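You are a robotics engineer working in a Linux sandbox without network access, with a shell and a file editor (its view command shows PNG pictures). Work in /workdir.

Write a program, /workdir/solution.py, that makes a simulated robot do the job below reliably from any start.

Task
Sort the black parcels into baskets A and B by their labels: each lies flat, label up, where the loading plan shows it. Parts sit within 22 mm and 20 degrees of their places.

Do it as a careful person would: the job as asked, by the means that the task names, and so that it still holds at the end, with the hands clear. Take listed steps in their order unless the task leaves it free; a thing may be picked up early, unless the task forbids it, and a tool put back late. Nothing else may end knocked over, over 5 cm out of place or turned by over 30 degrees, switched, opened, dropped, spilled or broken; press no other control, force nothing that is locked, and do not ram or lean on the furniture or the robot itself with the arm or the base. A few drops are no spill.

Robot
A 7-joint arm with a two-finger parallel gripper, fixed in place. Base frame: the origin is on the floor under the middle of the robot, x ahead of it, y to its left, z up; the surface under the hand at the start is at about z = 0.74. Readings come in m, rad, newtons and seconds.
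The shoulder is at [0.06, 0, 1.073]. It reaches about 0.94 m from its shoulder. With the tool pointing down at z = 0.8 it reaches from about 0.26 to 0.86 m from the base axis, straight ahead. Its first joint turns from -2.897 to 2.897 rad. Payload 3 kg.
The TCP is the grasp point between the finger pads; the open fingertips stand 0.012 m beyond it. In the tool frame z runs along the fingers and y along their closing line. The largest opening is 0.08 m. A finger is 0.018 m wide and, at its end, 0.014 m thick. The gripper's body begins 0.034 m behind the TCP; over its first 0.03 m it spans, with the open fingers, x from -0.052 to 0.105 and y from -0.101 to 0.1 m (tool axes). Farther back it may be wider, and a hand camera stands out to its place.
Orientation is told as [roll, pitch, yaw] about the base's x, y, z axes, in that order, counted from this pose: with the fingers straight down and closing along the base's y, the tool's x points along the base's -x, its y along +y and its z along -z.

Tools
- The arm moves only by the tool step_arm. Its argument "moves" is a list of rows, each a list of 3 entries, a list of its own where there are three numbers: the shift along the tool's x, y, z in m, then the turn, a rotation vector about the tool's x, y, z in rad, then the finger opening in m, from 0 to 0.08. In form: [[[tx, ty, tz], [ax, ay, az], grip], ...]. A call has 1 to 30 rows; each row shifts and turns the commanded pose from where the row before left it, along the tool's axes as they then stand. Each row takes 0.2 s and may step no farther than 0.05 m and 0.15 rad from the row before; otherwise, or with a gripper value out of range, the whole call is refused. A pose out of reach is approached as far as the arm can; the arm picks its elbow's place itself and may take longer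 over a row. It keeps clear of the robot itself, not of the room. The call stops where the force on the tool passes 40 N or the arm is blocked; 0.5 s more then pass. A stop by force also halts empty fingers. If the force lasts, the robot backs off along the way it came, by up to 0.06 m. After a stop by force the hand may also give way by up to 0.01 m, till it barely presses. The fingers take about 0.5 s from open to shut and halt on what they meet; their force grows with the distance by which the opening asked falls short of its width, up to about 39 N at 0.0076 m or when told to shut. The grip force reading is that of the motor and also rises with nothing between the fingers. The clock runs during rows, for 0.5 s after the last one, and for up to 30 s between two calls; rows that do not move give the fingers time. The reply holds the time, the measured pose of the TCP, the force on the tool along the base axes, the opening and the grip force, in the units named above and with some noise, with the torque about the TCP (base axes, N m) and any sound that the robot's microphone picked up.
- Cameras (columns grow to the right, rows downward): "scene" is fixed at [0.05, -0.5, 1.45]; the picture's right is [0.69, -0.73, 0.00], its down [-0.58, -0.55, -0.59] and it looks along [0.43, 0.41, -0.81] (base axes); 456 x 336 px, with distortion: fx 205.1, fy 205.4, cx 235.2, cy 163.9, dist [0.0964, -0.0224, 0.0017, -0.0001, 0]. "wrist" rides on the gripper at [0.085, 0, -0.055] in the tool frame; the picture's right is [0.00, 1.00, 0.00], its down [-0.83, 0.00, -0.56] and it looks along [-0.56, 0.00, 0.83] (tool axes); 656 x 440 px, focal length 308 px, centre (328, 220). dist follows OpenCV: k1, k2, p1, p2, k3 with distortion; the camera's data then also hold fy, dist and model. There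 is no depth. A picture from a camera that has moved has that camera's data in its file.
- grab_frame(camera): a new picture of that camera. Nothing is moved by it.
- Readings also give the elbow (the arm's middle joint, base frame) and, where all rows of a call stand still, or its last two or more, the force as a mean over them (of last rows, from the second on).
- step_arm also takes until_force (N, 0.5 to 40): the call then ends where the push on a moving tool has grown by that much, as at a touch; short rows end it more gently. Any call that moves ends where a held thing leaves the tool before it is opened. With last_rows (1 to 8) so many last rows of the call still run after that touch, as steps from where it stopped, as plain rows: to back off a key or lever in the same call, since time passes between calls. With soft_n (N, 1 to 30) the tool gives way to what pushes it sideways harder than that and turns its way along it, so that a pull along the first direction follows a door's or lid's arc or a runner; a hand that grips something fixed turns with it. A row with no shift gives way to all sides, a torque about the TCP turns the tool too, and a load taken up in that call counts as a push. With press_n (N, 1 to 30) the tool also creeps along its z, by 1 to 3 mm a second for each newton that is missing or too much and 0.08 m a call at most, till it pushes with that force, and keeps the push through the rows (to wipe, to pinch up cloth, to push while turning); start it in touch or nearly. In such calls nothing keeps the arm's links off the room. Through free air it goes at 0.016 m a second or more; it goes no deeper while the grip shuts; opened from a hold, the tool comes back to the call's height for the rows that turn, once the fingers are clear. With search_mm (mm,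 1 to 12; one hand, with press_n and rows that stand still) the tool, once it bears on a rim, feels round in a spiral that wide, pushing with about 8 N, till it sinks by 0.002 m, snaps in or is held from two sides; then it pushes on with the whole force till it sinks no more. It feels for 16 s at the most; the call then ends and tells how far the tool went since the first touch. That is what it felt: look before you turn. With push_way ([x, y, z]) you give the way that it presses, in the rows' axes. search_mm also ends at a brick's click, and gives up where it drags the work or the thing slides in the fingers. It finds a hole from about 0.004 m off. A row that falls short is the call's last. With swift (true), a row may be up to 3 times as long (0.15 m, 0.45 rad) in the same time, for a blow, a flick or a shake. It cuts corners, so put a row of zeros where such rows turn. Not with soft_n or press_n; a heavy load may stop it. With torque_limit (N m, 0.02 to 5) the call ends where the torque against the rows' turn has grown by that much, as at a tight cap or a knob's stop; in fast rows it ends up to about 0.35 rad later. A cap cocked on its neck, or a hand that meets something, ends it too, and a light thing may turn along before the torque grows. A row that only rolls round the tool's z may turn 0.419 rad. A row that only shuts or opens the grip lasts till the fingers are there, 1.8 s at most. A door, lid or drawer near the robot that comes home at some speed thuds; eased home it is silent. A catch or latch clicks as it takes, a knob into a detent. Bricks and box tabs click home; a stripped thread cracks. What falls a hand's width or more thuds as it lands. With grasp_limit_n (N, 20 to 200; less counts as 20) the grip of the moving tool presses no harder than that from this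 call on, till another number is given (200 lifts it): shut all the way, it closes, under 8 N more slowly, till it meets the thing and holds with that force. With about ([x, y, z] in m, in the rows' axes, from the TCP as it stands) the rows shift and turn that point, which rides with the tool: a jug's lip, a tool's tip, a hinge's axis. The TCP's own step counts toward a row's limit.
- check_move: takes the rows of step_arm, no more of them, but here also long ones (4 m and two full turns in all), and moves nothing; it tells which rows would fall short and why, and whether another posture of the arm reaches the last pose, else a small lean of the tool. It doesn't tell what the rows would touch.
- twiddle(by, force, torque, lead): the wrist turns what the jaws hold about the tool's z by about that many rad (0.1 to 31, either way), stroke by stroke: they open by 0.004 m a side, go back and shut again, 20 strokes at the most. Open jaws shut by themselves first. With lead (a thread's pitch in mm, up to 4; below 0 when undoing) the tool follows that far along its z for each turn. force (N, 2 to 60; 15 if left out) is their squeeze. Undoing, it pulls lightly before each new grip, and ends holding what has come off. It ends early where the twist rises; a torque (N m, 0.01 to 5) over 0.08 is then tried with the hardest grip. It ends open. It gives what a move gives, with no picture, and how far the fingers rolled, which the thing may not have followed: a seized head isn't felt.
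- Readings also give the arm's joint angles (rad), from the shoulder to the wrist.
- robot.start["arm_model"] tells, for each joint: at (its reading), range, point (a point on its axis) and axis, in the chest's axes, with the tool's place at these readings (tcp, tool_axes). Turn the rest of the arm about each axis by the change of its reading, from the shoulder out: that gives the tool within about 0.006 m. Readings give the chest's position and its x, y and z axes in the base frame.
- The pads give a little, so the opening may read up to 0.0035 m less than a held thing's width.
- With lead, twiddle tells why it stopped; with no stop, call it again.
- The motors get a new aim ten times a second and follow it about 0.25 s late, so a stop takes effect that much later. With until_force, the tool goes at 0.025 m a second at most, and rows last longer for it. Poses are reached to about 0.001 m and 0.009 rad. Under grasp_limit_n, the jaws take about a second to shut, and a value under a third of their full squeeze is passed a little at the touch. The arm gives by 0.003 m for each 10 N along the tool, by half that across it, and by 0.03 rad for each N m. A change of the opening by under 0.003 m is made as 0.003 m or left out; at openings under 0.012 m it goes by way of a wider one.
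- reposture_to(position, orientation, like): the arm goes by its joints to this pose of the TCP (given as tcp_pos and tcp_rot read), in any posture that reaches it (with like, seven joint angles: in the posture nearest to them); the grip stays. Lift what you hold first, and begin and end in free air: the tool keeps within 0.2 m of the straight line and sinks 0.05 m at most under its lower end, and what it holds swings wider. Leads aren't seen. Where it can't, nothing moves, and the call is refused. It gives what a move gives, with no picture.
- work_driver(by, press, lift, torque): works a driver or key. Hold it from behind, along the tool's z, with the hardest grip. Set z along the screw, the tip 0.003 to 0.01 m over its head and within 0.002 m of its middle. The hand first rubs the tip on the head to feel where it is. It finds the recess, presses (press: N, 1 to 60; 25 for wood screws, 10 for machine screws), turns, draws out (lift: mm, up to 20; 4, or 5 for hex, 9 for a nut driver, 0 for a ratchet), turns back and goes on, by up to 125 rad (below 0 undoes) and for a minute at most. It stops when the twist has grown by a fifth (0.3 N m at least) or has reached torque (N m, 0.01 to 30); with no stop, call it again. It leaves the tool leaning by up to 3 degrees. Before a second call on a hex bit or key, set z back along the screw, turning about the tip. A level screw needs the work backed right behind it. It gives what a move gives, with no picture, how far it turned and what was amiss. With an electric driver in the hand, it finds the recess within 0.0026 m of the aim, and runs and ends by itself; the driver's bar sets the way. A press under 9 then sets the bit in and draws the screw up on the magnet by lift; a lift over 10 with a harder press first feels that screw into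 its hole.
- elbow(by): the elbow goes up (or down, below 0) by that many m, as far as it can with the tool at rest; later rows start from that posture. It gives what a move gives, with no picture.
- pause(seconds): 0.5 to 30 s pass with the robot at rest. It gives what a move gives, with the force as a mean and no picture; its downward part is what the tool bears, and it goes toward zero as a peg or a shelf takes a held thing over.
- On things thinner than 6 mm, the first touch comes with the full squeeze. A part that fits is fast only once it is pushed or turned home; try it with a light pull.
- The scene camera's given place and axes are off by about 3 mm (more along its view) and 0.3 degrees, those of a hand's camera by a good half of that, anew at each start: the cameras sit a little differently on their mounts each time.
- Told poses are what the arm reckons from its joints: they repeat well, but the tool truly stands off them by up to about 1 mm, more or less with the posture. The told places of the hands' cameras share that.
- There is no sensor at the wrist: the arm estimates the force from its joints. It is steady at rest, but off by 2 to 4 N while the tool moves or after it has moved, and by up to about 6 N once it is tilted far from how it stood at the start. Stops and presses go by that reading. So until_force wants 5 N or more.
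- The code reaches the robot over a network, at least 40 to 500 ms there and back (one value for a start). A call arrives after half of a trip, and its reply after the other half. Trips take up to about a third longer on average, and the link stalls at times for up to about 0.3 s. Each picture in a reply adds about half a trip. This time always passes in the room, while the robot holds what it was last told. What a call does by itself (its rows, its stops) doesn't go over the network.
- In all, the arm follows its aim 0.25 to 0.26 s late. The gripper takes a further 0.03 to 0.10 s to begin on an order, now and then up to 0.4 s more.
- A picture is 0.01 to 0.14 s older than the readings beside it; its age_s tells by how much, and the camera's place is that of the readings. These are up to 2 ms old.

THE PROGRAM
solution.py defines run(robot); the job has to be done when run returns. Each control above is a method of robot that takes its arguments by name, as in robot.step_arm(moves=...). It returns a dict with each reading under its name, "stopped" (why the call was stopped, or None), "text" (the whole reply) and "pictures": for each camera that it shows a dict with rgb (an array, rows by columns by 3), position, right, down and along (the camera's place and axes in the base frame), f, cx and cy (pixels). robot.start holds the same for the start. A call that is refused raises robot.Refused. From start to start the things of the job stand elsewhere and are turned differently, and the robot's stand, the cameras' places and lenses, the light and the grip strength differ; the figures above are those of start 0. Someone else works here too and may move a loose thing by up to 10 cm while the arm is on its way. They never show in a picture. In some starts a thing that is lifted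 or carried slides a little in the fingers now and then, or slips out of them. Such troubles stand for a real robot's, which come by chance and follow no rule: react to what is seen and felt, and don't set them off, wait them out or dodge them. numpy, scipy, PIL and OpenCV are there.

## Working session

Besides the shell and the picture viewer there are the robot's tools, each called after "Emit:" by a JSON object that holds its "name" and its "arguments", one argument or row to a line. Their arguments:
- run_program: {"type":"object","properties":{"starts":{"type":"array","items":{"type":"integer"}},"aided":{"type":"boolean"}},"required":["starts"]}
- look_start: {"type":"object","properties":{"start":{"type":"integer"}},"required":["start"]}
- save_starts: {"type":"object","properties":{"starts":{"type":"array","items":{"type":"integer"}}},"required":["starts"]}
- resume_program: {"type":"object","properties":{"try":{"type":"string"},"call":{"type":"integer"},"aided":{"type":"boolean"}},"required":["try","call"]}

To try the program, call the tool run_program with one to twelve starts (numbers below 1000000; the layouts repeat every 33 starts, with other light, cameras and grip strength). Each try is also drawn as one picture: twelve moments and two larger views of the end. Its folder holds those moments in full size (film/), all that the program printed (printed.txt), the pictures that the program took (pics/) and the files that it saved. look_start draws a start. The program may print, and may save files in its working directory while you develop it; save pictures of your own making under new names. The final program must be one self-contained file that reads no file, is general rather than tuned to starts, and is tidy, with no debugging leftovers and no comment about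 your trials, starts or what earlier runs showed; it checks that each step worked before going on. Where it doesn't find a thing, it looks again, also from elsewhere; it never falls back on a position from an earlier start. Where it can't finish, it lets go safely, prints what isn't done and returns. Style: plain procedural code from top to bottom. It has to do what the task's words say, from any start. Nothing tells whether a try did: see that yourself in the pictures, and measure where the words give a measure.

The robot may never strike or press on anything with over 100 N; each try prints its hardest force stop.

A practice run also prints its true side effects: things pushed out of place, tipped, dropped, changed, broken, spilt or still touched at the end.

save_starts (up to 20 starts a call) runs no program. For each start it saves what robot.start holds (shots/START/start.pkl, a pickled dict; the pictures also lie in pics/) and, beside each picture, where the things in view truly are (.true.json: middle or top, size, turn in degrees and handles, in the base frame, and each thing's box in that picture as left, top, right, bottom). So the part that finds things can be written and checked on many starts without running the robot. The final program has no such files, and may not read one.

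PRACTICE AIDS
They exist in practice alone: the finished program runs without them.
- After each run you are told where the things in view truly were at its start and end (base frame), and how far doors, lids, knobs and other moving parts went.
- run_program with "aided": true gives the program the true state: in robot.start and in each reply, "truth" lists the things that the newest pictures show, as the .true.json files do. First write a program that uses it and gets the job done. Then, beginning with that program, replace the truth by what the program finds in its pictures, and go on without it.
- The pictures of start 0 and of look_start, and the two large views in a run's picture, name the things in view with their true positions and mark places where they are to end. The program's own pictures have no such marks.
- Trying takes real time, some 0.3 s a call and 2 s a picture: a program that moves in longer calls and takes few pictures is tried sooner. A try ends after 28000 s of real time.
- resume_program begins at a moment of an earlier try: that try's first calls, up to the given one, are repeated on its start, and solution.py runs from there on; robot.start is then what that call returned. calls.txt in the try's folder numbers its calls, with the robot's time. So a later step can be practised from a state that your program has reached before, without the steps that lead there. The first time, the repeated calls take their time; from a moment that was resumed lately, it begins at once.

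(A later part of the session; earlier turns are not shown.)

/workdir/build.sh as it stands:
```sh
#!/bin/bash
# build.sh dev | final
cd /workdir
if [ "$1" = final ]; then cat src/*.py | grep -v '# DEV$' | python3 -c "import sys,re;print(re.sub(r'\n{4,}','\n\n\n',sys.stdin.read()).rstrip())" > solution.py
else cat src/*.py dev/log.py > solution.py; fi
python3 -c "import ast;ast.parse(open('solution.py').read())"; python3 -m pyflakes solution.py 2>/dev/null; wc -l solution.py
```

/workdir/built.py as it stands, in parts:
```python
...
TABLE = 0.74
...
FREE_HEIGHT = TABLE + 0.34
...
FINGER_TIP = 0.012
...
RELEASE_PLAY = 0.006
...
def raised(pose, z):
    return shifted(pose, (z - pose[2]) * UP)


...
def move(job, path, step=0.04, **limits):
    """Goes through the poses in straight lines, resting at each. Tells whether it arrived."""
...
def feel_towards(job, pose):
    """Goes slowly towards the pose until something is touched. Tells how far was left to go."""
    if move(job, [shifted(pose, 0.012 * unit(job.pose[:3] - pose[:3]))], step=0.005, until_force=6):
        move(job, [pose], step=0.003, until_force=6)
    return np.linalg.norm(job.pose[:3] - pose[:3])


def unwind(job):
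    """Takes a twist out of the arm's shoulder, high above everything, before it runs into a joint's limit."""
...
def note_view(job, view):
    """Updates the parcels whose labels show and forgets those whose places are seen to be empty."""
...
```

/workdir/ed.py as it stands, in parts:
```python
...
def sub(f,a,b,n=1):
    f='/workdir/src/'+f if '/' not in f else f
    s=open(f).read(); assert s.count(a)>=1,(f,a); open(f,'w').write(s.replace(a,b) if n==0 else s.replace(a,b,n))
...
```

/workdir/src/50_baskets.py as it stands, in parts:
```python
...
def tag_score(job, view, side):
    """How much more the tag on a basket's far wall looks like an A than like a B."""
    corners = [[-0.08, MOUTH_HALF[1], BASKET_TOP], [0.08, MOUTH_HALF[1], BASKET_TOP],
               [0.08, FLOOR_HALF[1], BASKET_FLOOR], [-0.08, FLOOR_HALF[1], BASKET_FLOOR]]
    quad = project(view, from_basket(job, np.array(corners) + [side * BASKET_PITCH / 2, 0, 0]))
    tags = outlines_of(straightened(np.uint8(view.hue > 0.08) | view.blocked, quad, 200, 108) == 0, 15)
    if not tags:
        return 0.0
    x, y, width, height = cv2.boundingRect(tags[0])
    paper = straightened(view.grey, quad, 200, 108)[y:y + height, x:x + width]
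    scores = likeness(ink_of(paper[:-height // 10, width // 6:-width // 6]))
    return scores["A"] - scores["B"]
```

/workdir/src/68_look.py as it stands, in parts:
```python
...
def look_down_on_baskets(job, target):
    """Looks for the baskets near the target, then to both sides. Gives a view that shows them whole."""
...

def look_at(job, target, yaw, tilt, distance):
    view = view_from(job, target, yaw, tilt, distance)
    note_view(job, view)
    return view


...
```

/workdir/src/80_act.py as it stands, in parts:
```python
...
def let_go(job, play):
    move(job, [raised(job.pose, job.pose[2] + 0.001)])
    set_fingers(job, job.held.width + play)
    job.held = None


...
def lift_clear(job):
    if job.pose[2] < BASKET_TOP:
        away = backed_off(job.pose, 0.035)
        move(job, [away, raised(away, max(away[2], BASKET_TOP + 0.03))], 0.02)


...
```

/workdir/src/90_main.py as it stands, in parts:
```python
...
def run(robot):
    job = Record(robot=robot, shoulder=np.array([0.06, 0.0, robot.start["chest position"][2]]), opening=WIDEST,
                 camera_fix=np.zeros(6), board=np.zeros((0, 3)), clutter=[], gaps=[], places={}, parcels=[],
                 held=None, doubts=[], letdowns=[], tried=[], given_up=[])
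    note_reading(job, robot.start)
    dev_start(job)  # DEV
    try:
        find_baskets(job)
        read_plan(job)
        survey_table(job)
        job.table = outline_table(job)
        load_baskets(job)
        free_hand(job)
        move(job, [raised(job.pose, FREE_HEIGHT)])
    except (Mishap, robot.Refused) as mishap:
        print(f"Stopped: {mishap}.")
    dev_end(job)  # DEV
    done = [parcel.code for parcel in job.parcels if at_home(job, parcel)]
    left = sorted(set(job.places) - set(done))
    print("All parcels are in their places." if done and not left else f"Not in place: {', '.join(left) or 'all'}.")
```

```bash
cd /workdir && cat src/80_act.py
```

```text
# ---------------------------------------------------------------- doing a step

def close_in(job, parcel, pose):
    """Checks a parcel from close by. Gives it as seen, and the pose moved along with it."""
    lookout = backed_off(pose, 0.06)
    in_sight = pose[4] > -1 and label_up(parcel) and clearance(job, obstacles(job), lookout, WIDEST) > 0.008
    path = route(job, lookout) if in_sight else None
    if path is not None:
        follow(job, path)
        view = take_view(job)
    else:
        view = view_from(job, parcel.centre, pose[3], 10, 0.19)
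    before = changed(parcel)
    note_view(job, view)
    seen = next((other for other in job.parcels if other is parcel or (other.code and other.code == parcel.code)), None)
    if seen is None and any(other.view is view and level_distance(other.centre, before.centre) < 0.027
                            for other in job.parcels):
        raise Replan
    if seen is None or not (seen.view is view or refit_dark_parcel(job, view, seen)):
        forget(job, [parcel])
        job.letdowns.append(before.centre)
        raise Mishap("a parcel is not where it was")
    turn = Rotation.from_matrix(seen.axes @ before.axes.T).as_rotvec(degrees=True)
    if np.linalg.norm(seen.centre - before.centre) > 0.012 or np.linalg.norm(turn) > 12:
        raise Replan
    point = seen.centre + turned(turn[2]) @ (pose[:3] - before.centre)
    if lies_on_ground(job, seen) and label_up(seen) and abs(pose[2] - before.centre[2]) < half_height(before):
        point[2] = max(point[2], pose[2])
    return seen, make_pose(point, pose[3] + turn[2], pose[4])


def pick_up(job, parcel, grip):
    parcel, pose = close_in(job, parcel, grip.pose)
    grip = next(possible(job, obstacles(job, parcel), parcel, [changed(grip, pose=pose)], 0.001), None)
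    if grip is None:
        raise Replan
    set_fingers(job, grip.opening)
    travel(job, backed_off(pose, STAND_OFF))
    lose_track(job, parcel)
    if feel_towards(job, pose) > 0.004:
        raise Mishap("the fingers met something on their way to a parcel")
    set_fingers(job, 0)
    width = job.reading["opening"]
    if width < EMPTY_GRIP or (lies_ready(job, parcel) and abs(width - grip.width) > 0.007):
        job.letdowns.append(parcel.centre)
        set_fingers(job, grip.opening)
        raise Mishap("the fingers did not close on the parcel")
    job.held = Record(parcel=parcel, pose=job.pose.copy(), width=width, turn=0)


def lose_track(job, parcel):
    """Drops what is known of a parcel's place, as it is about to be moved."""
    forget(job, [parcel])
    if parcel.code:
        job.places[parcel.code].sightings = []


def check_hold(job):
    if abs(job.reading["opening"] - job.held.width) > 0.008:
        raise Mishap("the parcel is no longer held as it was")


def let_go(job, play):
    move(job, [raised(job.pose, job.pose[2] + 0.001)])
    set_fingers(job, job.held.width + play)
    job.held = None


def put_down(job, pose, play):
    """Feels the held parcel down, lets go of it and backs off."""
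    travel(job, raised(pose, pose[2] + (0.035 if not in_basket(job, pose[:3]) else 0.075)))
    check_hold(job)
    left = feel_towards(job, raised(pose, pose[2] - 0.004))
    check_hold(job)
    if left > (0.01 if in_basket(job, pose[:3]) else 0.03):
        raise Mishap("the parcel met something on its way down")
    parcel = carried(job.held.parcel, job.held.pose, job.pose)
    if np.abs(parcel.axes[2]).max() > 0.97:
        vertical = parcel.axes[:, np.abs(parcel.axes[2]).argmax()]
        parcel.axes = Rotation.align_vectors([np.sign(vertical[2]) * UP], [vertical])[0].as_matrix() @ parcel.axes
        parcel.centre[2] = ground_at(job, parcel.centre) + half_height(parcel)
    let_go(job, play)
    job.parcels.append(parcel)
    follow(job, way_in(job.pose)[2:4], 0.015)
    return parcel


def look_again(job, parcel):
    """Sees where a parcel came to lie after it was handled."""
    set_fingers(job, WIDEST)
    if in_basket(job, parcel.centre):
        view = look_into_basket(job, parcel.centre, job.pose[3])
    else:
        view = look_at(job, parcel.centre, job.pose[3], 25, 0.24)
    seen = not any(other is parcel for other in job.parcels) or (
        lies_on_ground(job, parcel) and not label_up(parcel) and refit_dark_parcel(job, view, parcel))
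    if not seen or len(job.parcels) < len(job.places):
        forget(job, [parcel])
        inspect(job, parcel.centre)


def carry(job, step):
    pick_up(job, step.parcel, step.grip)
    look_again(job, put_down(job, step.poses[1] + (job.held.pose - step.grip.pose) * [0, 0, 1, 0, 0], 0.016))


def check_load(job):
    """Checks over the basket that the parcel has not slid in the fingers and that the basket has not moved."""
    view, held = take_view(job), job.held
    load = carried(held.parcel, held.pose, job.pose)
    quad = find_labels(view, list(job.places)).get(load.code)
    if quad is not None:
        top = load.axes[:, 2] * (load.size[2] / 2 - 0.001)
        middle, axes, _ = fit_label(view, quad, job.places[load.code].label, load.centre + top, load.axes)
        print('in hand',((middle-load.centre-top)@load.axes*1e3).round(1),round(np.degrees(np.arcsin(axes[2,0])),1))  # DEV
        if abs(axes[2, 0]) > 0.16 or np.linalg.norm(middle - load.centre - top) > 0.004:
            load = changed(load, centre=middle - axes[:, 2] * np.linalg.norm(top), axes=axes)
            held.parcel, held.pose = load, job.pose.copy()
    else: print('in hand: no label')  # DEV
    view.blocked |= silhouette(view, corners_of(load, 0.006))
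    basket, _, share = fit_rim([view], job.basket, (10, 4))
    print('hover rim',((basket-job.basket)*[1e3,1e3,1]).round(1),round(share,2))  # DEV
    if share < 0.3 or level_distance(basket, job.basket) > 0.006:
        look_down_on_baskets(job, job.basket)


def stow(job, step):
    pick_up(job, step.parcel, step.grip)
    travel(job, raised(step.poses[1], BASKET_TOP + 0.05))
    check_hold(job)
    check_load(job)
    release = basket_release(job, obstacles(job), job.held.parcel, job.held)
    if release is None:
        raise Mishap("there is no room in the basket for the parcel as it is held")
    look_again(job, put_down(job, release, RELEASE_PLAY))


def drag(job, step):
    parcel, pose = close_in(job, step.parcel, step.poses[0])
    set_fingers(job, step.opening)
    travel(job, raised(pose, pose[2] + 0.025))
    lose_track(job, parcel)
    feel_towards(job, raised(pose, pose[2] - 0.008))
    if not job.reading["stopped"] or job.pose[2] > pose[2] + 0.016:
        raise Mishap("the fingers did not come down on the parcel")
    start = raised(job.pose, np.clip(pose[2], job.pose[2] - 0.0025, job.pose[2]) - 0.0015)
    shift = step.poses[1][:3] - step.poses[0][:3]
    follow(job, [start, shifted(start, shift)], 0.008)
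    follow(job, [raised(job.pose, job.pose[2] + 0.04)])
    job.parcels.append(changed(parcel, centre=parcel.centre + shift))
    look_again(job, job.parcels[-1])


def push(job, step):
    parcel = step.parcel
    set_fingers(job, step.openings[0])
    travel(job, raised(step.poses[0], BASKET_TOP + 0.005))
    lose_track(job, parcel)
    for opening, start, end in zip(step.openings, step.poses[::2], step.poses[1::2]):
        if feel_towards(job, start) > 0.004:
            raise Mishap("the fingers met something in the basket")
        set_fingers(job, opening)
        follow(job, [end], 0.005)
    back = 0.005 * unit(start[:3] - end[:3])
    follow(job, [shifted(end, back), raised(shifted(end, back), BASKET_TOP + 0.005)], 0.02)
    place = job.places[parcel.code]
    job.parcels.append(changed(parcel, centre=from_basket(job, [place.u, place.v, parcel.centre[2]])))
    look_again(job, job.parcels[-1])


def lift_clear(job):
    if job.pose[2] < BASKET_TOP:
        away = backed_off(job.pose, 0.035)
        move(job, [away, raised(away, max(away[2], BASKET_TOP + 0.03))], 0.02)


def free_hand(job):
    """Lifts the hand clear and sets what it still holds down: on a free spot, or failing that right below."""
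    set_fingers(job, job.opening)
    if job.reading["opening"] < EMPTY_GRIP:
        job.held = None
    job.doubts.append(job.pose[:3])
    lift_clear(job)
    if job.held is not None:
        job.held.width = job.reading["opening"]
        releases = islice(table_releases(job, obstacles(job), job.held.parcel, job.held, False), 12)
        pose = next((pose for pose in releases
                     if not worn_out(job, pose) and route(job, raised(pose, pose[2] + 0.035))), None)
        if pose is None:
            feel_towards(job, raised(job.pose, TABLE + FINGER_TIP))
            let_go(job, RELEASE_PLAY)
            lift_clear(job)
        else:
            job.tried.append(pose)
            forget(job, [put_down(job, pose, 0.016)])
        job.doubts.append(job.pose[:3])
    set_fingers(job, WIDEST)
```

```bash
cd /workdir && rm -rf src_bak4 && cp -r src src_bak4 && cat ed.py && cat > /tmp/e1.py <<'EOF'
import sys; sys.path.insert(0,'/workdir')
from ed import *
sub('src/80_act.py','''def free_hand(job):
    """Lifts''','''def set_down_here(job):
    """Feels what the hand holds down right below it, lets go and lifts the hand."""
    if job.held is not None:
        feel_towards(job, raised(job.pose, TABLE + FINGER_TIP))
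        let_go(job, RELEASE_PLAY)
    lift_clear(job)


def free_hand(job):
    """Lifts''')
sub('src/80_act.py','''            feel_towards(job, raised(job.pose, TABLE + FINGER_TIP))
            let_go(job, RELEASE_PLAY)
            lift_clear(job)
        else:''','''            set_down_here(job)
        else:''')
sub('src/90_main.py','''        move(job, [raised(job.pose, FREE_HEIGHT)])
    except (Mishap, robot.Refused) as mishap:
        print(f"Stopped: {mishap}.")
''','''        note_view(job, look_down_on_baskets(job, job.basket))
    except (Mishap, robot.Refused) as mishap:
        print(f"Stopped: {mishap}.")
        set_down_here(job)
''')
sub('src/68_look.py','''def look_at(job, target, yaw, tilt, distance):
''','''def look_at(job, target, yaw, tilt, distance):
    unwind(job)
''')
sub('src/50_baskets.py','''    if not tags:
        return 0.0
''','''    if not tags or np.ptp(tags[0], axis=0).min() < 24:
        return 0.0
''')
EOF
python3 /tmp/e1.py; grep -n "unwind\|set_down_here" src/*.py; grep -h "^basket" runs/*/printed.txt | awk '{print $NF}' | sort -n | head -50 | tr '\n' ' '
```

```text
import re
def sub(f,a,b,n=1):
    f='/workdir/src/'+f if '/' not in f else f
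    s=open(f).read(); assert s.count(a)>=1,(f,a); open(f,'w').write(s.replace(a,b) if n==0 else s.replace(a,b,n))
def repl(f,name,new):
    f='/workdir/src/'+f
    s=open(f).read(); m=re.search(r'^def '+name+r'\(.*?(?=^def |^# ---|^[A-Z_, ]+ = |\Z)',s,re.S|re.M); assert m,name
    open(f,'w').write(s[:m.start()]+new.strip('\n')+('\n\n\n' if m.end()<len(s) else '\n')+s[m.end():] if new.strip() else s[:m.start()]+s[m.end():])
src/40_arm.py:98:def unwind(job):
src/40_arm.py:104:        print('unwind',np.round(joints,2),end=' ')  # DEV
src/68_look.py:93:    unwind(job)
src/80_act.py:178:def set_down_here(job):
src/80_act.py:199:            set_down_here(job)
src/90_main.py:22:            unwind(job)
src/90_main.py:66:        set_down_here(job)
-0.805] -0.745] -0.604] -0.562] -0.147] -0.14 -0.094] 0.075] 0.166] 0.176] 0.234] 0.27 0.305] 0.351] 0.92] 1.091] 1.136] 1.161] 1.33 1.35 1.53 1.54 1.62 1.63 1.67 1.69 2.01 2.02 2.03 2.04 2.07 2.07 2.09 2.1 2.1 2.11 2.11 2.12 2.13 2.13 2.13 2.14 2.16 2.16 
```

```bash
cd /workdir && cat t_tag.py | head -40; ls runs | tail -30; cat lg.sh
```

```text
from t_fit import *
rows=[]
for run in sys.argv[1:]:
    S=pickle.load(open(f'runs/{run}/states.pkl','rb')); job=fresh(run,S[0]['n']); F=[f for c,f in pics_of(run).items() if c<=S[0]['n']][:-8]
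    right,both,left=[view_at(job,f) for f in F[-5:-2]]; row=[]
    for view, side in ((left, -1), (both, -1), (both, 1), (right, 1)):
        corners = [[-0.08, MOUTH_HALF[1], BASKET_TOP], [0.08, MOUTH_HALF[1], BASKET_TOP],[0.08, FLOOR_HALF[1], BASKET_FLOOR], [-0.08, FLOOR_HALF[1], BASKET_FLOOR]]
        quad = project(view, from_basket(job, np.array(corners) + [side * BASKET_PITCH / 2, 0, 0]))
        im=straightened(view.rgb,quad,200,108).copy()
        tags = outlines_of(straightened(np.uint8(view.hue > 0.08) | view.blocked, quad, 200, 108) == 0, 15)
        ink=np.zeros((108,150,3),np.uint8)
        if tags:
            x, y, width, height = cv2.boundingRect(tags[0]); cv2.rectangle(im,(x,y),(x+width,y+height),(255,0,0))
            paper = straightened(view.grey, quad, 200, 108)[y:y + height, x:x + width]; k=ink_of(paper[:-height // 10, width // 6:-width // 6]); ink[:k.shape[0],:k.shape[1]]=k[...,None]*255
        cv2.putText(ink,f'{tag_score(job,view,side)*-side:.2f}',(90,100),0,.5,(255,255,0))
        row+=[im,ink]
    rows.append(np.hstack(row))
cv2.imwrite('v/a.png',np.vstack(rows)[...,::-1])
011_start10
011_start2
011_start3
011_start6
012_start0
012_start1
012_start10
012_start4
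012_start5
012_start7
013_start2
014_start4
015_start1
015_start4
015_start6
015_start7
016_start7
017_start1
017_start3
017_start8
017_start9
018_start11
018_start13
018_start34
018_start4
018_start7
019_start12
019_start14
019_start37
019_start44
#!/bin/bash
# compact log
grep -v "the force on the tool changed by as much" runs/$1/printed.txt | grep -v "^in hand: no" | grep -v "^hover rim" | grep -v "^refit" | sed -E 's/ cpu=[0-9]+//; s/up \[-?0\. +-?0\. +1\.\] //; s/size \[[^]]*\] //' | awk '/ push /{print substr($0,1,60); next} {print substr($0,1,'${2:-170}')}'
```

```bash
cd /workdir && python3 - <<'EOF'
import sys; sys.path.insert(0,'/workdir')
from ed import *
sub('src/90_main.py','note_view(job, look_down_on_baskets(job, job.basket))','look_down_on_baskets(job, job.basket)')
EOF
./build.sh dev && OMP_NUM_THREADS=1 python3 t_tag.py 019_start12 019_start14 019_start37 019_start44 018_start13 018_start7 017_start8 017_start9
```

```text
1853 solution.py
```

View /workdir/v/a.png

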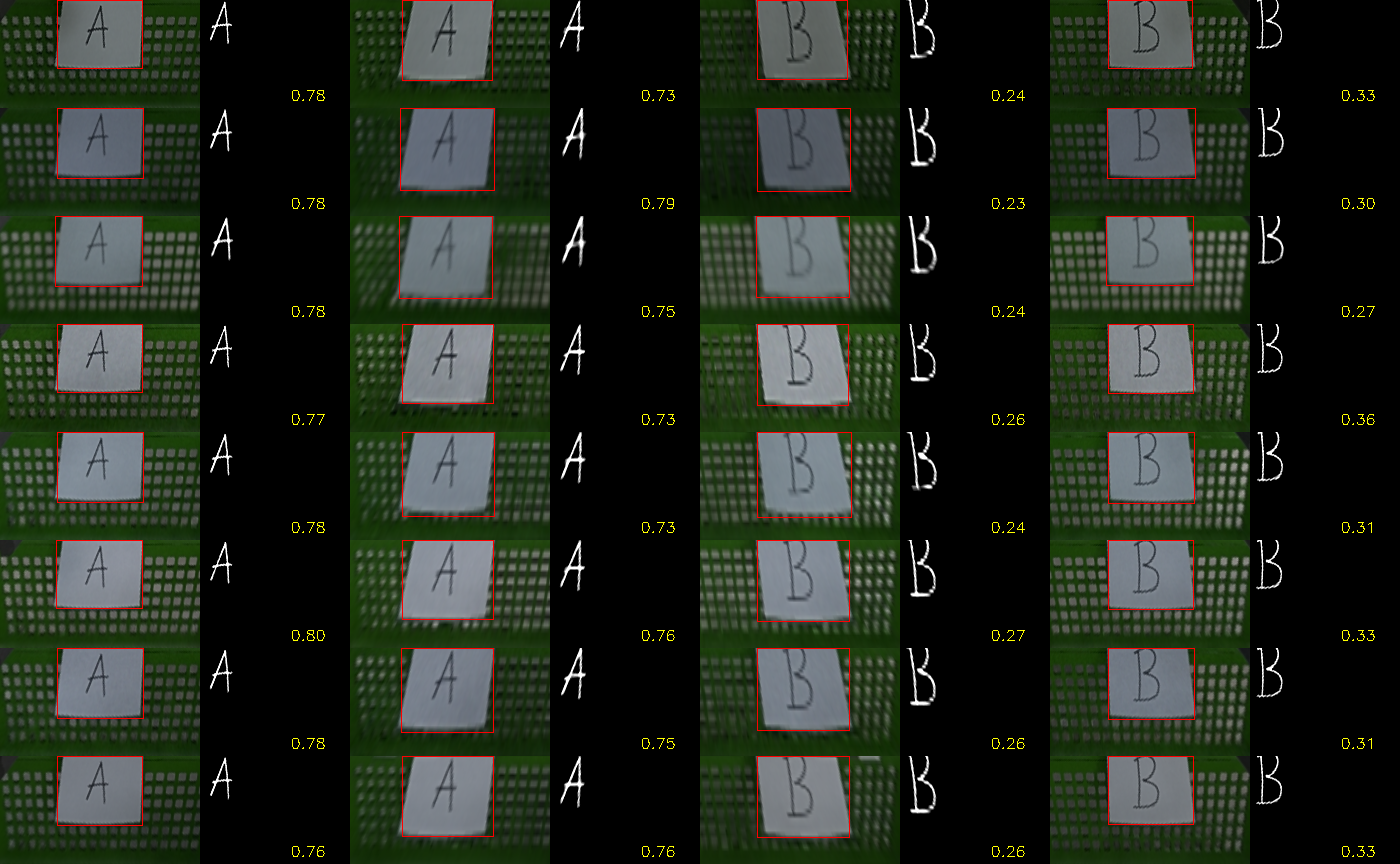

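Emit:
{"name": "run_program", "arguments": {
  "starts": [15,16,17,18,19],
  "aided": false
}}

```text
start 15: the program ran to its end; ended at 1279 s after 742 calls; force stops 0; side effects: none; picture: runs/020_start15/film.png
truly, at the start (base frame, m): route parcel middle [0.708, -0.414, 0.752], turned 90.0 degrees; route parcel middle [0.425, 0.27, 0.756], turned -80.0 degrees; route parcel middle [0.378, -0.317, 0.753], turned -6.0 degrees; route parcel middle [0.68, 0.476, 0.754], turned 72.0 degrees; route parcel middle [0.427, -0.521, 0.751], turned -65.0 degrees; route parcel middle [0.649, 0.352, 0.755], turned -168.0 degrees; route parcel middle [0.654, -0.317, 0.757], turned -175.0 degrees; route parcel middle [0.328, 0.448, 0.755], turned 29.0 degrees; route parcel middle [0.34, 0.33, 0.754], turned 4.0 degrees; route parcel middle [0.555, -0.389, 0.75], turned -79.0 degrees; route parcel middle [0.523, 0.423, 0.753], turned -9.0 degrees; route parcel middle [0.501, 0.313, 0.755], turned -94.0 degrees; route parcel middle [0.352, -0.379, 0.752], turned -176.0 degrees; double basket middle [0.45, -0.03, 0.785], turned -90.0 degrees
truly, at the end (base frame, m): route parcel middle [0.547, 0.138, 0.755], turned -90.0 degrees; route parcel middle [0.546, 0.046, 0.759], turned -89.0 degrees; route parcel middle [0.477, 0.142, 0.756], turned -91.0 degrees; route parcel middle [0.492, 0.047, 0.757], turned -90.0 degrees; route parcel middle [0.407, 0.141, 0.754], turned -90.0 degrees; route parcel middle [0.424, 0.045, 0.758], turned -90.0 degrees; route parcel middle [0.353, 0.139, 0.76], turned -89.0 degrees; route parcel middle [0.546, -0.101, 0.758], turned -90.0 degrees; route parcel middle [0.548, -0.198, 0.757], turned -89.0 degrees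; route parcel middle [0.492, -0.105, 0.754], turned -90.0 degrees; route parcel middle [0.492, -0.207, 0.756], turned -92.0 degrees; route parcel middle [0.424, -0.106, 0.759], turned -90.0 degrees; route parcel middle [0.425, -0.2, 0.755], turned -90.0 degrees; double basket middle [0.45, -0.03, 0.785], turned -90.0 degrees; loading plan middle [0.72, 0.057, 0.873], turned -91.0 degrees
truly, parts that move: brown mailer right inner wall turns from 90 (shut) to 0 (open) degrees: 0 at the start, 0 to 0 on the way, 0 at the end; brown mailer right lid wing turns from 90 (shut) to 0 (open) degrees: 0 at the start, 0 to 0 on the way, 0 at the end
, (-395, 27, 756, 175, 0)]
== #481 t=808 cpu=40 n=13 stow B5 [-376.   25.  755.] yaw -5 up [0. 0. 1.] size [65. 41. 29.] | [(-376, 25, 756, 175, 0), (75, -27, 759, -180, 0)]
in hand: no label
hover rim [-0.3 -1.8 -0.3] 0.64
== #505 t=844 cpu=43 n=13 carry A6 [-381.  199.  755.] yaw -78 up [0. 0. 1.] size [78. 36. 30.] | [(-377, 180, 759, 102, -30), (-381, 56, 759, 72, -30)]
== #526 t=879 cpu=45 n=13 stow A6 [-377.   75.  755.] yaw -108 up [0. 0. 1.] size [78. 36. 30.] | [(-377, 75, 756, -108, 0), (-75, -26, 759, 0, 0)]
in hand: no label
hover rim [ 0.2 -1.1  0.3] 0.62
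== #555 t=932 cpu=58 n=13 carry None [289. -72. 754.] yaw -97 up [ 0.  0. -1.] size [65. 37. 27.] | [(289, -72, 759, 173, -18), (375, 75, 759, -157, -18)]
refit [-1.6  0.  -0.2] 0.2 [-0.4 -0.  -0.3] [0.8  0.84 0.9  0.94]
refit [-2.   1.9  0.1] 0.5 [ 0.8 -0.1  0.2] [0.71 0.81 0.87 0.97]
== #576 t=974 cpu=69 n=13 stow B6 [349. -98. 752.] yaw -86 up [0. 0. 1.] size [79. 44. 25.] | [(349, -98, 756, -86, 0), (170, -26, 759, 0, 0)]
Trying again: the fingers met something on their way to a parcel.
unwind [ 0.74  0.9  -1.93  2.22  0.84  1.42  1.54] [-1.43 -0.24  0.49  2.28  0.13  1.08  2.08]
== #599 t=1030 cpu=82 n=13 stow B6 [403. -85. 752.] yaw -87 up [0. 0. 1.] size [79. 44. 25.] | [(403, -85, 756, -87, 0), (170, -26, 759, 0, 0)]
in hand: no label
hover rim [-0.3 -0.7  0.1] 0.81
== #624 t=1083 cpu=86 n=13 carry None [374.  74. 753.] yaw -67 up [ 0. -0. -1.] size [65. 37. 27.] | [(380, 59, 759, -67, 45), (399, -55, 789, 83, -45)]
refit [ 2.1  0.9 -0. ] 1.0 [-0.4  0.7 -0. ] [0.76 0.82 0.91 0.96]
refit [ 1.6  3.4 -0. ] 0.7 [-0.1 -0.7 -0.8] [0.23 0.33 0.62 0.92]
== #646 t=1122 cpu=87 n=13 carry None [397. -48. 772.] yaw 93 up [ 1. -0. -0.] size [65. 37. 26.] | [(398, -42, 789, 84, 60), (373, -16, 759, 84, -30)]
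refit [-0.1 -0.2  0. ] 2.8 [ 0.   0.  -1.9] [0.37 0.4  0.78 0.85]
== #667 t=1156 cpu=88 n=13 carry A3 [374.  -0. 754.] yaw 84 up [0. 0. 1.] size [65. 37. 27.] | [(374, 0, 756, 84, 0), (375, 0, 756, 114, 0)]
== #688 t=1186 cpu=90 n=13 stow A3 [375.   0. 753.] yaw 114 up [0. 0. 1.] size [65. 37. 26.] | [(375, 0, 756, -66, 0), (-170, 26, 759, -180, 0)]
in hand [-2.5  0.6 -0.3] -0.4
hover rim [ 0.5 -0.1 -0.2] 0.91
== #713 t=1234 cpu=93 n=13 check
== #737 t=1271 cpu=100 n=13 check
END # 742 t 1278.2 cpu 100
A1 3,1,0 | A2 -0,-0,1 | A3 -3,-5,-1 | A4 -2,10,-0 | A5 -2,-10,0 | A6 0,7,0 | A7 0,1,1 | B1 -3,-1,0 | B2 -1,2,0 | B3 0,10,0 | B4 7,10,-2 | B5 1,6,-0 | B6 1,7,0 | 
All parcels are in their places.

start 16: the program ran to its end; ended at 1201 s after 727 calls; force stops 0; side effects: none; picture: runs/020_start16/film.png
truly, at the start (base frame, m): route parcel middle [0.552, -0.614, 0.752], turned 58.0 degrees; route parcel middle [0.444, 0.179, 0.756], turned -103.0 degrees; route parcel middle [0.442, -0.458, 0.753], turned -32.0 degrees; route parcel middle [0.622, 0.235, 0.754], turned -111.0 degrees; route parcel middle [0.327, -0.582, 0.751], turned 150.0 degrees; route parcel middle [0.723, 0.149, 0.755], turned 10.0 degrees; route parcel middle [0.564, -0.482, 0.757], turned -97.0 degrees; route parcel middle [0.353, 0.335, 0.755], turned 35.0 degrees; route parcel middle [0.338, 0.203, 0.754], turned 76.0 degrees; route parcel middle [0.447, -0.561, 0.75], turned 37.0 degrees; route parcel middle [0.496, 0.277, 0.753], turned -21.0 degrees; route parcel middle [0.532, 0.166, 0.755], turned 68.0 degrees; route parcel middle [0.327, -0.465, 0.752], turned -25.0 degrees
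truly, at the end (base frame, m): route parcel middle [0.547, 0.04, 0.755], turned -90.0 degrees; route parcel middle [0.546, -0.054, 0.759], turned -89.0 degrees; route parcel middle [0.477, 0.039, 0.756], turned -90.0 degrees; route parcel middle [0.477, -0.055, 0.757], turned -89.0 degrees; route parcel middle [0.407, 0.039, 0.754], turned -90.0 degrees; route parcel middle [0.406, -0.055, 0.758], turned -89.0 degrees; route parcel middle [0.354, 0.039, 0.76], turned -90.0 degrees; route parcel middle [0.547, -0.204, 0.758], turned -90.0 degrees; route parcel middle [0.548, -0.298, 0.757], turned -89.0 degrees; route parcel middle [0.493, -0.204, 0.754], turned -90.0 degrees; route parcel middle [0.493, -0.299, 0.756], turned -89.0 degrees; route parcel middle [0.424, -0.203, 0.759], turned -91.0 degrees; route parcel middle [0.424, -0.298, 0.755], turned -90.0 degrees; double basket middle [0.45, -0.13, 0.785], turned -90.0 degrees; loading plan middle [0.739, -0.205, 0.873], turned -97.0 degrees
truly, parts that move: brown mailer right inner wall turns from 90 (shut) to 0 (open) degrees: 0 at the start, 0 to 0 on the way, 0 at the end
 0, 0)]
in hand [ 1.5  0.3 -0.6] 1.1
hover rim [ 0.4 -1.3 -0.2] 0.78
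== #447 t=742 cpu=35 n=13 push B4 [170.  27. 756.] yaw 0 up [0. 0. 1.] size [73. 36. 27.] | [(170, -13, 759, 0, 0), (170, 10, 759, 0, 0)]
== #460 t=764 cpu=37 n=13 carry A2 [-308.   -5.  755.] yaw -13 up [0. 0. 1.] size [75. 43. 31.] | [(-327, -1, 759, 167, 18), (-394, -56, 759, -163, 18)]
== #481 t=798 cpu=38 n=13 stow A2 [-376.  -49.  755.] yaw 17 up [0. 0. 1.] size [75. 43. 31.] | [(-376, -49, 756, 17, 0), (-75, 27, 759, 0, 0)]
in hand: no label
hover rim [-0.7 -1.3 -0. ] 0.55
== #506 t=838 cpu=40 n=13 push A2 [-76.  27. 758.] yaw 0 up [0. 0. 1.] size [75. 43. 31.] | [(-76, -27, 759, 0, 0), (-76, 27, 759, 0, 0), (-76, -1, 759, 0, 0), (-76, 27, 759, 0, 0)]
== #523 t=868 cpu=42 n=13 stow A6 [-278.  273.  755.] yaw 99 up [0. 0. 1.] size [76. 34. 30.] | [(-278, 273, 756, 99, 0), (-75, -26, 759, 0, 0)]
in hand: no label
hover rim [-0.4 -2.7 -0.6] 0.5
== #547 t=908 cpu=45 n=13 push A6 [-76. -26. 758.] yaw 0 up [0. 0. 1.] size [76. 34. 30.] | [(-76, 14, 759, 0, 0), (-76, -10, 759, 0, 0)]
== #560 t=931 cpu=47 n=13 carry B5 [-295.   82.  755.] yaw 159 up [0. 0. 1.] size [65. 40. 30.] | [(-295, 82, 759, 159, 35), (-375, 0, 759, 129, 35)]
unwind [ 2.6  -0.73 -1.68  1.71 -0.51  1.96  0.4 ] [ 0.69  0.21 -0.11  1.74 -0.03  1.8  -0.09]
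== #583 t=971 cpu=48 n=13 stow B5 [-376.    0.  755.] yaw 127 up [0. 0. 1.] size [65. 40. 29.] | [(-376, 0, 756, -53, 0), (75, -27, 759, -180, 0)]
in hand: no label
hover rim [ 0.3  2.8 -0.5] 0.7
== #608 t=1014 cpu=52 n=13 carry A4 [-364.  173.  753.] yaw -21 up [0. 0. 1.] size [84. 38. 27.] | [(-364, 173, 756, 159, 0), (-350, 200, 756, -171, 0)]
== #629 t=1047 cpu=53 n=13 stow A4 [-349.  201.  753.] yaw 9 up [0. 0. 1.] size [84. 38. 27.] | [(-349, 201, 756, 9, 0), (-75, 27, 759, 0, 0)]
in hand: no label
hover rim [-1.   0.5 -0.1] 0.5
== #654 t=1088 cpu=57 n=13 carry B6 [ 334. -123.  752.] yaw 65 up [0. 0. 1.] size [79. 42. 24.] | [(339, -114, 759, 65, 35), (379, -16, 759, 65, 35)]
== #675 t=1120 cpu=59 n=13 stow B6 [375. -25. 752.] yaw 64 up [0. 0. 1.] size [79. 42. 24.] | [(375, -25, 756, 64, 0), (169, -27, 759, 0, 0)]
in hand [ 0.4 -0.4 -0.4] 0.4
hover rim [ 0.4 -0.6 -0. ] 0.97
== #698 t=1156 cpu=62 n=13 check
== #722 t=1193 cpu=69 n=13 check
END # 727 t 1200.6 cpu 69
A1 -0,2,0 | A2 -0,-0,1 | A3 -1,-4,-0 | A4 -1,-5,1 | A5 0,-10,0 | A6 0,-11,1 | A7 -2,0,0 | B1 -1,-0,0 | B2 -1,2,1 | B3 -1,11,0 | B4 -0,10,1 | B5 -2,5,-1 | B6 -1,5,-0 | 
All parcels are in their places.

start 17: the program ran to its end; ended at 1391 s after 773 calls; force stops 0; side effects: none; picture: runs/020_start17/film.png
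truly, at the start (base frame, m): route parcel middle [0.725, 0.187, 0.752], turned -34.0 degrees; route parcel middle [0.099, 0.573, 0.756], turned -158.0 degrees; route parcel middle [0.604, 0.162, 0.753], turned 43.0 degrees; route parcel middle [0.105, 0.764, 0.754], turned -129.0 degrees; route parcel middle [0.564, 0.013, 0.751], turned -85.0 degrees; route parcel middle [0.274, 0.774, 0.755], turned -124.0 degrees; route parcel middle [0.765, 0.381, 0.757], turned 133.0 degrees; route parcel middle [-0.083, 0.632, 0.755], turned -57.0 degrees; route parcel middle [0.028, 0.484, 0.754], turned -11.0 degrees; route parcel middle [0.653, 0.072, 0.75], turned 48.0 degrees; route parcel middle [0.029, 0.628, 0.753], turned 40.0 degrees; route parcel middle [0.148, 0.687, 0.755], turned -78.0 degrees; route parcel middle [0.486, 0.08, 0.752], turned 55.0 degrees; double basket middle [0.339, 0.368, 0.785], turned -45.0 degrees; loading plan middle [0.524, 0.63, 0.873], turned -57.0 degrees
truly, at the end (base frame, m): route parcel middle [0.286, 0.558, 0.755], turned -45.0 degrees; route parcel middle [0.354, 0.489, 0.759], turned -45.0 degrees; route parcel middle [0.249, 0.518, 0.756], turned -45.0 degrees; route parcel middle [0.316, 0.45, 0.757], turned -45.0 degrees; route parcel middle [0.202, 0.47, 0.754], turned -45.0 degrees; route parcel middle [0.269, 0.402, 0.758], turned -45.0 degrees; route parcel middle [0.149, 0.424, 0.76], turned -45.0 degrees; route parcel middle [0.46, 0.383, 0.758], turned -44.0 degrees; route parcel middle [0.529, 0.318, 0.757], turned -44.0 degrees; route parcel middle [0.414, 0.334, 0.754], turned -42.0 degrees; route parcel middle [0.493, 0.277, 0.756], turned -45.0 degrees; route parcel middle [0.364, 0.286, 0.759], turned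 -44.0 degrees; route parcel middle [0.444, 0.228, 0.755], turned -45.0 degrees; double basket middle [0.34, 0.368, 0.785], turned -45.0 degrees; loading plan middle [0.524, 0.63, 0.873], turned -57.0 degrees
truly, parts that move: brown mailer right inner wall turns from 90 (shut) to 0 (open) degrees: 0 at the start, 0 to 0 on the way, 0 at the end; brown mailer right outer wall turns from 90 (shut) to 0 (open) degrees: -0 at the start, -0 to -0 on the way, -0 at the end
.] size [66. 37. 27.] | [(-450, -75, 756, -121, 0), (-170, 26, 759, 180, 0)]
in hand [-1.4  0.2 -0.6] -1.1
hover rim [0.2 1.5 0.2] 1.0
== #522 t=919 cpu=50 n=13 push A3 [-170.   26.  756.] yaw -1 up [0. 0. 1.] size [66. 37. 26.] | [(-170, -14, 759, -180, 0), (-169, 9, 759, -180, 0)]
== #535 t=942 cpu=51 n=13 stow A5 [409. -91. 751.] yaw -41 up [0. 0. 1.] size [72. 45. 22.] | [(409, -91, 756, 139, 0), (-170, -26, 759, -180, 0)]
in hand [0.  0.2 0. ] -0.6
hover rim [-0.1  1.1  0.1] 1.0
== #559 t=982 cpu=56 n=13 drag A2 [-315.  -26.  755.] yaw -114 up [0. 0. 1.] size [77. 45. 30.] | [(-315, -26, 782, -15, 0), (-359, -1, 782, -15, 0)]
== #575 t=1021 cpu=58 n=13 stow A2 [-360.    1.  755.] yaw -113 up [0. 0. 1.] size [77. 45. 30.] | [(-360, 1, 756, -113, 0), (-75, 27, 759, 0, 0)]
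in hand: no label
hover rim [ 1.6 -2.4 -0.6] 0.57
== #601 t=1072 cpu=61 n=13 push A2 [-75.  28. 758.] yaw 0 up [0. 0. 1.] size [77. 45. 30.] | [(-76, -27, 759, 0, 0), (-75, 27, 759, 0, 0), (-76, 0, 759, 0, 0), (-75, 27, 759, 0, 0)]
== #618 t=1102 cpu=63 n=13 stow A4 [-446.  115.  754.] yaw -84 up [0. 0. 1.] size [86. 40. 27.] | [(-446, 115, 756, -84, 0), (-75, 27, 759, 0, 0)]
refit [-1.  -1.5 -1.3] 0.3 [-0.4 -0.1 -2.6] [0.41 0.45 0.66 0.77]
in hand: no label
hover rim [-0.1 -0.5 -0.9] 0.7
== #644 t=1157 cpu=66 n=13 push A4 [-76.  27. 757.] yaw 0 up [0. 0. 1.] size [86. 40. 28.] | [(-76, -15, 759, 0, 0), (-76, 8, 759, 0, 0)]
== #657 t=1181 cpu=68 n=13 carry A6 [-334.  240.  755.] yaw -78 up [0. 0. 1.] size [78. 36. 30.] | [(-330, 221, 756, 102, 0), (-371, 5, 756, 102, 0)]
== #678 t=1215 cpu=69 n=13 stow A6 [-375.   26.  756.] yaw -78 up [0. 0. 1.] size [78. 36. 31.] | [(-375, 26, 756, -78, 0), (-75, -27, 759, 0, 0)]
in hand: no label
hover rim [ 0.1 -1.   0. ] 0.62
== #704 t=1266 cpu=74 n=13 drag B6 [306. -99. 753.] yaw 100 up [0. 0. 1.] size [79. 42. 25.] | [(306, -99, 777, 165, 0), (376, -99, 777, 165, 0)]
unwind [ 1.23 -0.48 -1.05  2.27 -0.46  1.16 -1.68] [ 0.07 -0.23 -0.01  2.3  -0.    1.06 -2.03]
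== #721 t=1301 cpu=75 n=13 stow B6 [ 376. -100.  753.] yaw 100 up [0. 0. 1.] size [79. 42. 26.] | [(376, -100, 756, 100, 0), (170, -26, 759, 0, 0)]
in hand [ 1.5  0.9 -0.9] 0.4
hover rim [-0.6 -0.2  0.1] 1.0
== #744 t=1342 cpu=78 n=13 check
== #768 t=1382 cpu=86 n=13 check
END # 773 t 1390.5 cpu 86
A1 -2,1,0 | A2 -0,-1,0 | A3 1,11,0 | A4 -0,9,-1 | A5 -0,7,-0 | A6 1,7,-0 | A7 -5,1,-0 | B1 1,-0,1 | B2 1,1,1 | B3 2,-3,3 | B4 3,12,-0 | B5 0,-8,1 | B6 3,7,-0 | 
All parcels are in their places.

start 18: the program ran to its end; ended at 1322 s after 738 calls; force stops 0; side effects: none; picture: runs/020_start18/film.png
truly, at the start (base frame, m): route parcel middle [0.728, 0.368, 0.752], turned 143.0 degrees; route parcel middle [0.004, 0.654, 0.756], turned -17.0 degrees; route parcel middle [0.494, 0.261, 0.753], turned 57.0 degrees; route parcel middle [-0.01, 0.834, 0.754], turned -119.0 degrees; route parcel middle [0.503, 0.024, 0.751], turned -132.0 degrees; route parcel middle [0.233, 0.778, 0.755], turned 155.0 degrees; route parcel middle [0.609, 0.253, 0.757], turned -128.0 degrees; route parcel middle [-0.128, 0.781, 0.755], turned -143.0 degrees; route parcel middle [-0.083, 0.562, 0.754], turned -38.0 degrees; route parcel middle [0.66, 0.139, 0.75], turned 88.0 degrees; route parcel middle [-0.074, 0.739, 0.753], turned 42.0 degrees; route parcel middle [0.128, 0.732, 0.755], turned -39.0 degrees; route parcel middle [0.425, 0.111, 0.752], turned -11.0 degrees; double basket middle [0.269, 0.438, 0.785], turned -45.0 degrees
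truly, at the end (base frame, m): route parcel middle [0.216, 0.625, 0.755], turned -45.0 degrees; route parcel middle [0.283, 0.559, 0.759], turned -44.0 degrees; route parcel middle [0.178, 0.588, 0.756], turned -45.0 degrees; route parcel middle [0.244, 0.521, 0.757], turned -45.0 degrees; route parcel middle [0.129, 0.54, 0.754], turned -45.0 degrees; route parcel middle [0.196, 0.472, 0.758], turned -45.0 degrees; route parcel middle [0.078, 0.489, 0.76], turned -45.0 degrees; route parcel middle [0.388, 0.453, 0.758], turned -45.0 degrees; route parcel middle [0.457, 0.386, 0.757], turned -44.0 degrees; route parcel middle [0.353, 0.413, 0.754], turned -45.0 degrees; route parcel middle [0.408, 0.336, 0.756], turned -45.0 degrees; route parcel middle [0.302, 0.365, 0.759], turned -45.0 degrees; route parcel middle [0.359, 0.288, 0.755], turned -45.0 degrees; double basket middle [0.269, 0.438, 0.785], turned -45.0 degrees; loading plan middle [0.548, 0.614, 0.873], turned -46.0 degrees
truly, parts that move: brown mailer right inner wall turns from 90 (shut) to 0 (open) degrees: 0 at the start, 0 to 0 on the way, 0 at the end
.56 -0.4  -0.35  2.54 -0.08  0.67 -3.36]
== #470 t=841 cpu=38 n=13 carry None [424. -29. 772.] yaw 25 up [-1.  0.  0.] size [64. 36. 23.] | [(422, -36, 788, 71, -45), (380, 40, 759, 71, 45)]
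refit [0.7 1.1 0.1] 0.8 [ 0.2 -0.1  2.4] [0.31 0.33 0.8  0.8 ]
== #492 t=882 cpu=41 n=13 carry A1 [374. 275. 752.] yaw -173 up [0. 0. 1.] size [83. 41. 24.] | [(374, 275, 759, 7, 18), (375, 175, 759, 7, 18)]
== #513 t=915 cpu=42 n=13 stow A1 [375. 175. 752.] yaw -173 up [0. 0. 1.] size [83. 41. 24.] | [(375, 175, 756, 7, 0), (-169, 26, 759, -180, 0)]
in hand [-0.7 -0.8 -0.1] -0.1
hover rim [-0.7  1.1 -0.1] 1.0
== #538 t=957 cpu=44 n=13 push A1 [-170.   26.  755.] yaw 0 up [0. 0. 1.] size [83. 41. 24.] | [(-169, -27, 759, -180, 0), (-169, 27, 759, -180, 0), (-169, -1, 759, -180, 0), (-169, 27, 759, -180, 0)]
== #555 t=988 cpu=45 n=13 stow A3 [374.  27. 753.] yaw -111 up [0. 0. 1.] size [64. 36. 26.] | [(374, 27, 756, 69, 0), (-169, 26, 759, -180, 0)]
in hand [-1.4 -0.  -0.4] -1.0
hover rim [-0.   1.2  0.1] 0.94
== #579 t=1031 cpu=48 n=13 push A3 [-171.   27.  756.] yaw 0 up [0. 0. 1.] size [64. 36. 26.] | [(-170, -14, 759, -180, 0), (-169, 10, 759, -180, 0)]
== #592 t=1053 cpu=49 n=13 stow A5 [ 458. -126.  751.] yaw -87 up [0. 0. 1.] size [71. 43. 22.] | [(458, -126, 756, 93, 0), (-169, -27, 759, -180, 0)]
in hand [-1.5 -0.2 -0.4] 0.5
hover rim [-1.2  0.4 -0.1] 1.0
== #616 t=1095 cpu=52 n=13 drag A4 [-477.   82.  754.] yaw -74 up [0. 0. 1.] size [84. 39. 27.] | [(-475, 80, 782, 135, -17), (-425, 30, 782, 135, -17)]
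== #631 t=1120 cpu=53 n=13 stow A4 [-427.   34.  754.] yaw -74 up [0. 0. 1.] size [84. 39. 27.] | [(-427, 34, 756, -74, 0), (-75, 27, 759, 0, 0)]
in hand: no label
hover rim [ 2.4 -2.6 -0.8] 0.95
== #656 t=1169 cpu=56 n=13 push A4 [-75.  25. 757.] yaw 1 up [0. 0. 1.] size [84. 39. 28.] | [(-76, -17, 759, 0, 0), (-75, 8, 759, 0, 0)]
== #669 t=1192 cpu=60 n=13 drag A6 [-265.  215.  755.] yaw -161 up [0. 0. 1.] size [77. 34. 30.] | [(-299, 182, 782, -45, 0), (-433, 47, 782, -45, 0)]
== #685 t=1228 cpu=62 n=13 stow A6 [-401.   81.  755.] yaw -160 up [0. 0. 1.] size [77. 34. 30.] | [(-401, 81, 756, -160, 0), (-75, -26, 759, 0, 0)]
in hand: no label
hover rim [ 1.2 -2.1  0.2] 0.56
== #709 t=1274 cpu=65 n=13 check
== #733 t=1314 cpu=72 n=13 check
END # 738 t 1321.8 cpu 72
A1 -1,-1,0 | A2 -0,-1,1 | A3 -1,10,0 | A4 -1,9,0 | A5 -1,6,0 | A6 -1,5,-0 | A7 -2,-2,-0 | B1 -2,-2,0 | B2 0,0,1 | B3 2,10,-0 | B4 2,-6,0 | B5 0,4,0 | B6 0,-10,0 | 
All parcels are in their places.

start 19: the program ran to its end; ended at 1733 s after 1008 calls; force stops 0; side effects: none; picture: runs/020_start19/film.png
truly, at the start (base frame, m): 
truly, at the end (base frame, m): route parcel middle [0.358, 0.484, 0.755], turned -45.0 degrees; route parcel middle [0.419, 0.423, 0.759], turned -44.0 degrees; route parcel middle [0.31, 0.435, 0.756], turned -45.0 degrees; route parcel middle [0.386, 0.381, 0.757], turned -45.0 degrees; route parcel middle [0.259, 0.385, 0.754], turned -45.0 degrees; route parcel middle [0.337, 0.33, 0.758], turned -45.0 degrees; route parcel middle [0.222, 0.346, 0.76], turned -44.0 degrees; route parcel middle [0.531, 0.31, 0.758], turned -45.0 degrees; route parcel middle [0.6, 0.243, 0.757], turned -44.0 degrees; route parcel middle [0.481, 0.26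, 0.754], turned -45.0 degrees; route parcel middle [0.56, 0.207, 0.756], turned -44.0 degrees; route parcel middle [0.434, 0.211, 0.759], turned -44.0 degrees; route parcel middle [0.511, 0.157, 0.755], turned -45.0 degrees; double basket middle [0.41, 0.297, 0.785], turned -45.0 degrees; loading plan middle [0.59, 0.531, 0.873], turned -49.0 degrees
truly, parts that move: brown mailer right inner wall turns from 90 (shut) to 0 (open) degrees: 0 at the start, 0 to 0 on the way, 0 at the end
.8
hover rim [-0.5  0.4  0.1] 1.0
== #788 t=1354 cpu=74 n=13 drag B6 [335. -89. 753.] yaw 84 up [0. 0. 1.] size [79. 43. 25.] | [(335, -89, 777, 150, 0), (370, -89, 777, 150, 0)]
== #803 t=1379 cpu=75 n=13 stow B6 [369. -89. 753.] yaw 84 up [0. 0. 1.] size [79. 43. 25.] | [(369, -89, 756, 84, 0), (170, -26, 759, 0, 0)]
   #814 stopped: stopped in row 15: the held thing left the tool; the commanded pose is now the measured one [0.5217, 0.1393, 0.878] [-0.3, 2.0, 2.2]
Trying again: a move ended early (stopped in row 15: the held thing left the tool; the commanded pose is now the measured one).
== #838 t=1432 cpu=81 n=13 drag B6 [235. -46. 833.] yaw 27 up [ 0.02 -0.01  1.  ] size [79. 43. 25.] | [(235, -46, 858, 45, 0), (255, -46, 858, 45, 0)]
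   merits 0.95 0.96 blob [333. -61. 752.] [ 0.  0. -1.] [79. 43. 25.] 3.0 0.92
== #862 t=1470 cpu=86 n=13 carry None [333. -61. 752.] yaw -48 up [ 0.  0. -1.] size [79. 43. 25.] | [(349, -79, 759, -48, 45), (420, -129, 803, 42, -45)]
refit [ 1.3 -0.3  0.1] 0.4 [-0.4  0.9  0.1] [1.11 1.15 0.94 0.96]
unwind [ 1.87  0.53 -2.01  2.48  1.52  0.44 -1.26] [-0.16 -0.22  0.12  2.56  1.    0.03 -0.98]
refit [0.8 0.2 0.3] 2.0 [ 0.6 -1.2 -0.2] [0.38 0.41 0.86 0.93]
== #886 t=1521 cpu=87 n=13 carry None [ 425. -124.  780.] yaw -155 up [1. 0. 0.] size [79. 43. 25.] | [(430, -120, 803, -135, -45), (381, -73, 759, -75, 45)]
refit [-0.1 -1.8 -0. ] 0.0 [-0.  -0.3 -1.2] [0.34 0.39 0.63 0.75]
== #909 t=1568 cpu=88 n=13 stow B6 [376. -50. 753.] yaw 104 up [0. 0. 1.] size [79. 43. 25.] | [(376, -50, 756, 104, 0), (170, -26, 759, 0, 0)]
   #921 stopped: stopped in row 5: the held thing left the tool; the commanded pose is now the measured one [0.6397, -0.0033, 0.8699] [-1.2, 1.8, 1.8]
Trying again: a move ended early (stopped in row 5: the held thing left the tool; the commanded pose is now the measured one).
== #933 t=1604 cpu=91 n=13 carry B6 [344. -68. 753.] yaw 67 up [0. 0. 1.] size [79. 43. 25.] | [(352, -49, 756, -113, 0), (391, -13, 756, -143, 0)]
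== #955 t=1644 cpu=92 n=13 stow B6 [376. -25. 753.] yaw 37 up [0. 0. 1.] size [79. 43. 25.] | [(376, -25, 756, 37, 0), (170, -26, 759, 0, 0)]
in hand [ 1.1  0.6 -1.2] 0.5
hover rim [ 0.2 -0.6  0.1] 0.61
== #979 t=1685 cpu=95 n=13 check
== #1003 t=1725 cpu=103 n=13 check
END # 1008 t 1732.9 cpu 103
A1 -0,-1,0 | A2 -7,-1,1 | A3 1,-5,-0 | A4 -1,11,0 | A5 0,-13,-0 | A6 0,5,-0 | A7 2,-2,1 | B1 2,-1,-0 | B2 3,0,1 | B3 0,-7,0 | B4 -0,10,1 | B5 2,-11,1 | B6 0,6,-0 | 
All parcels are in their places.
```

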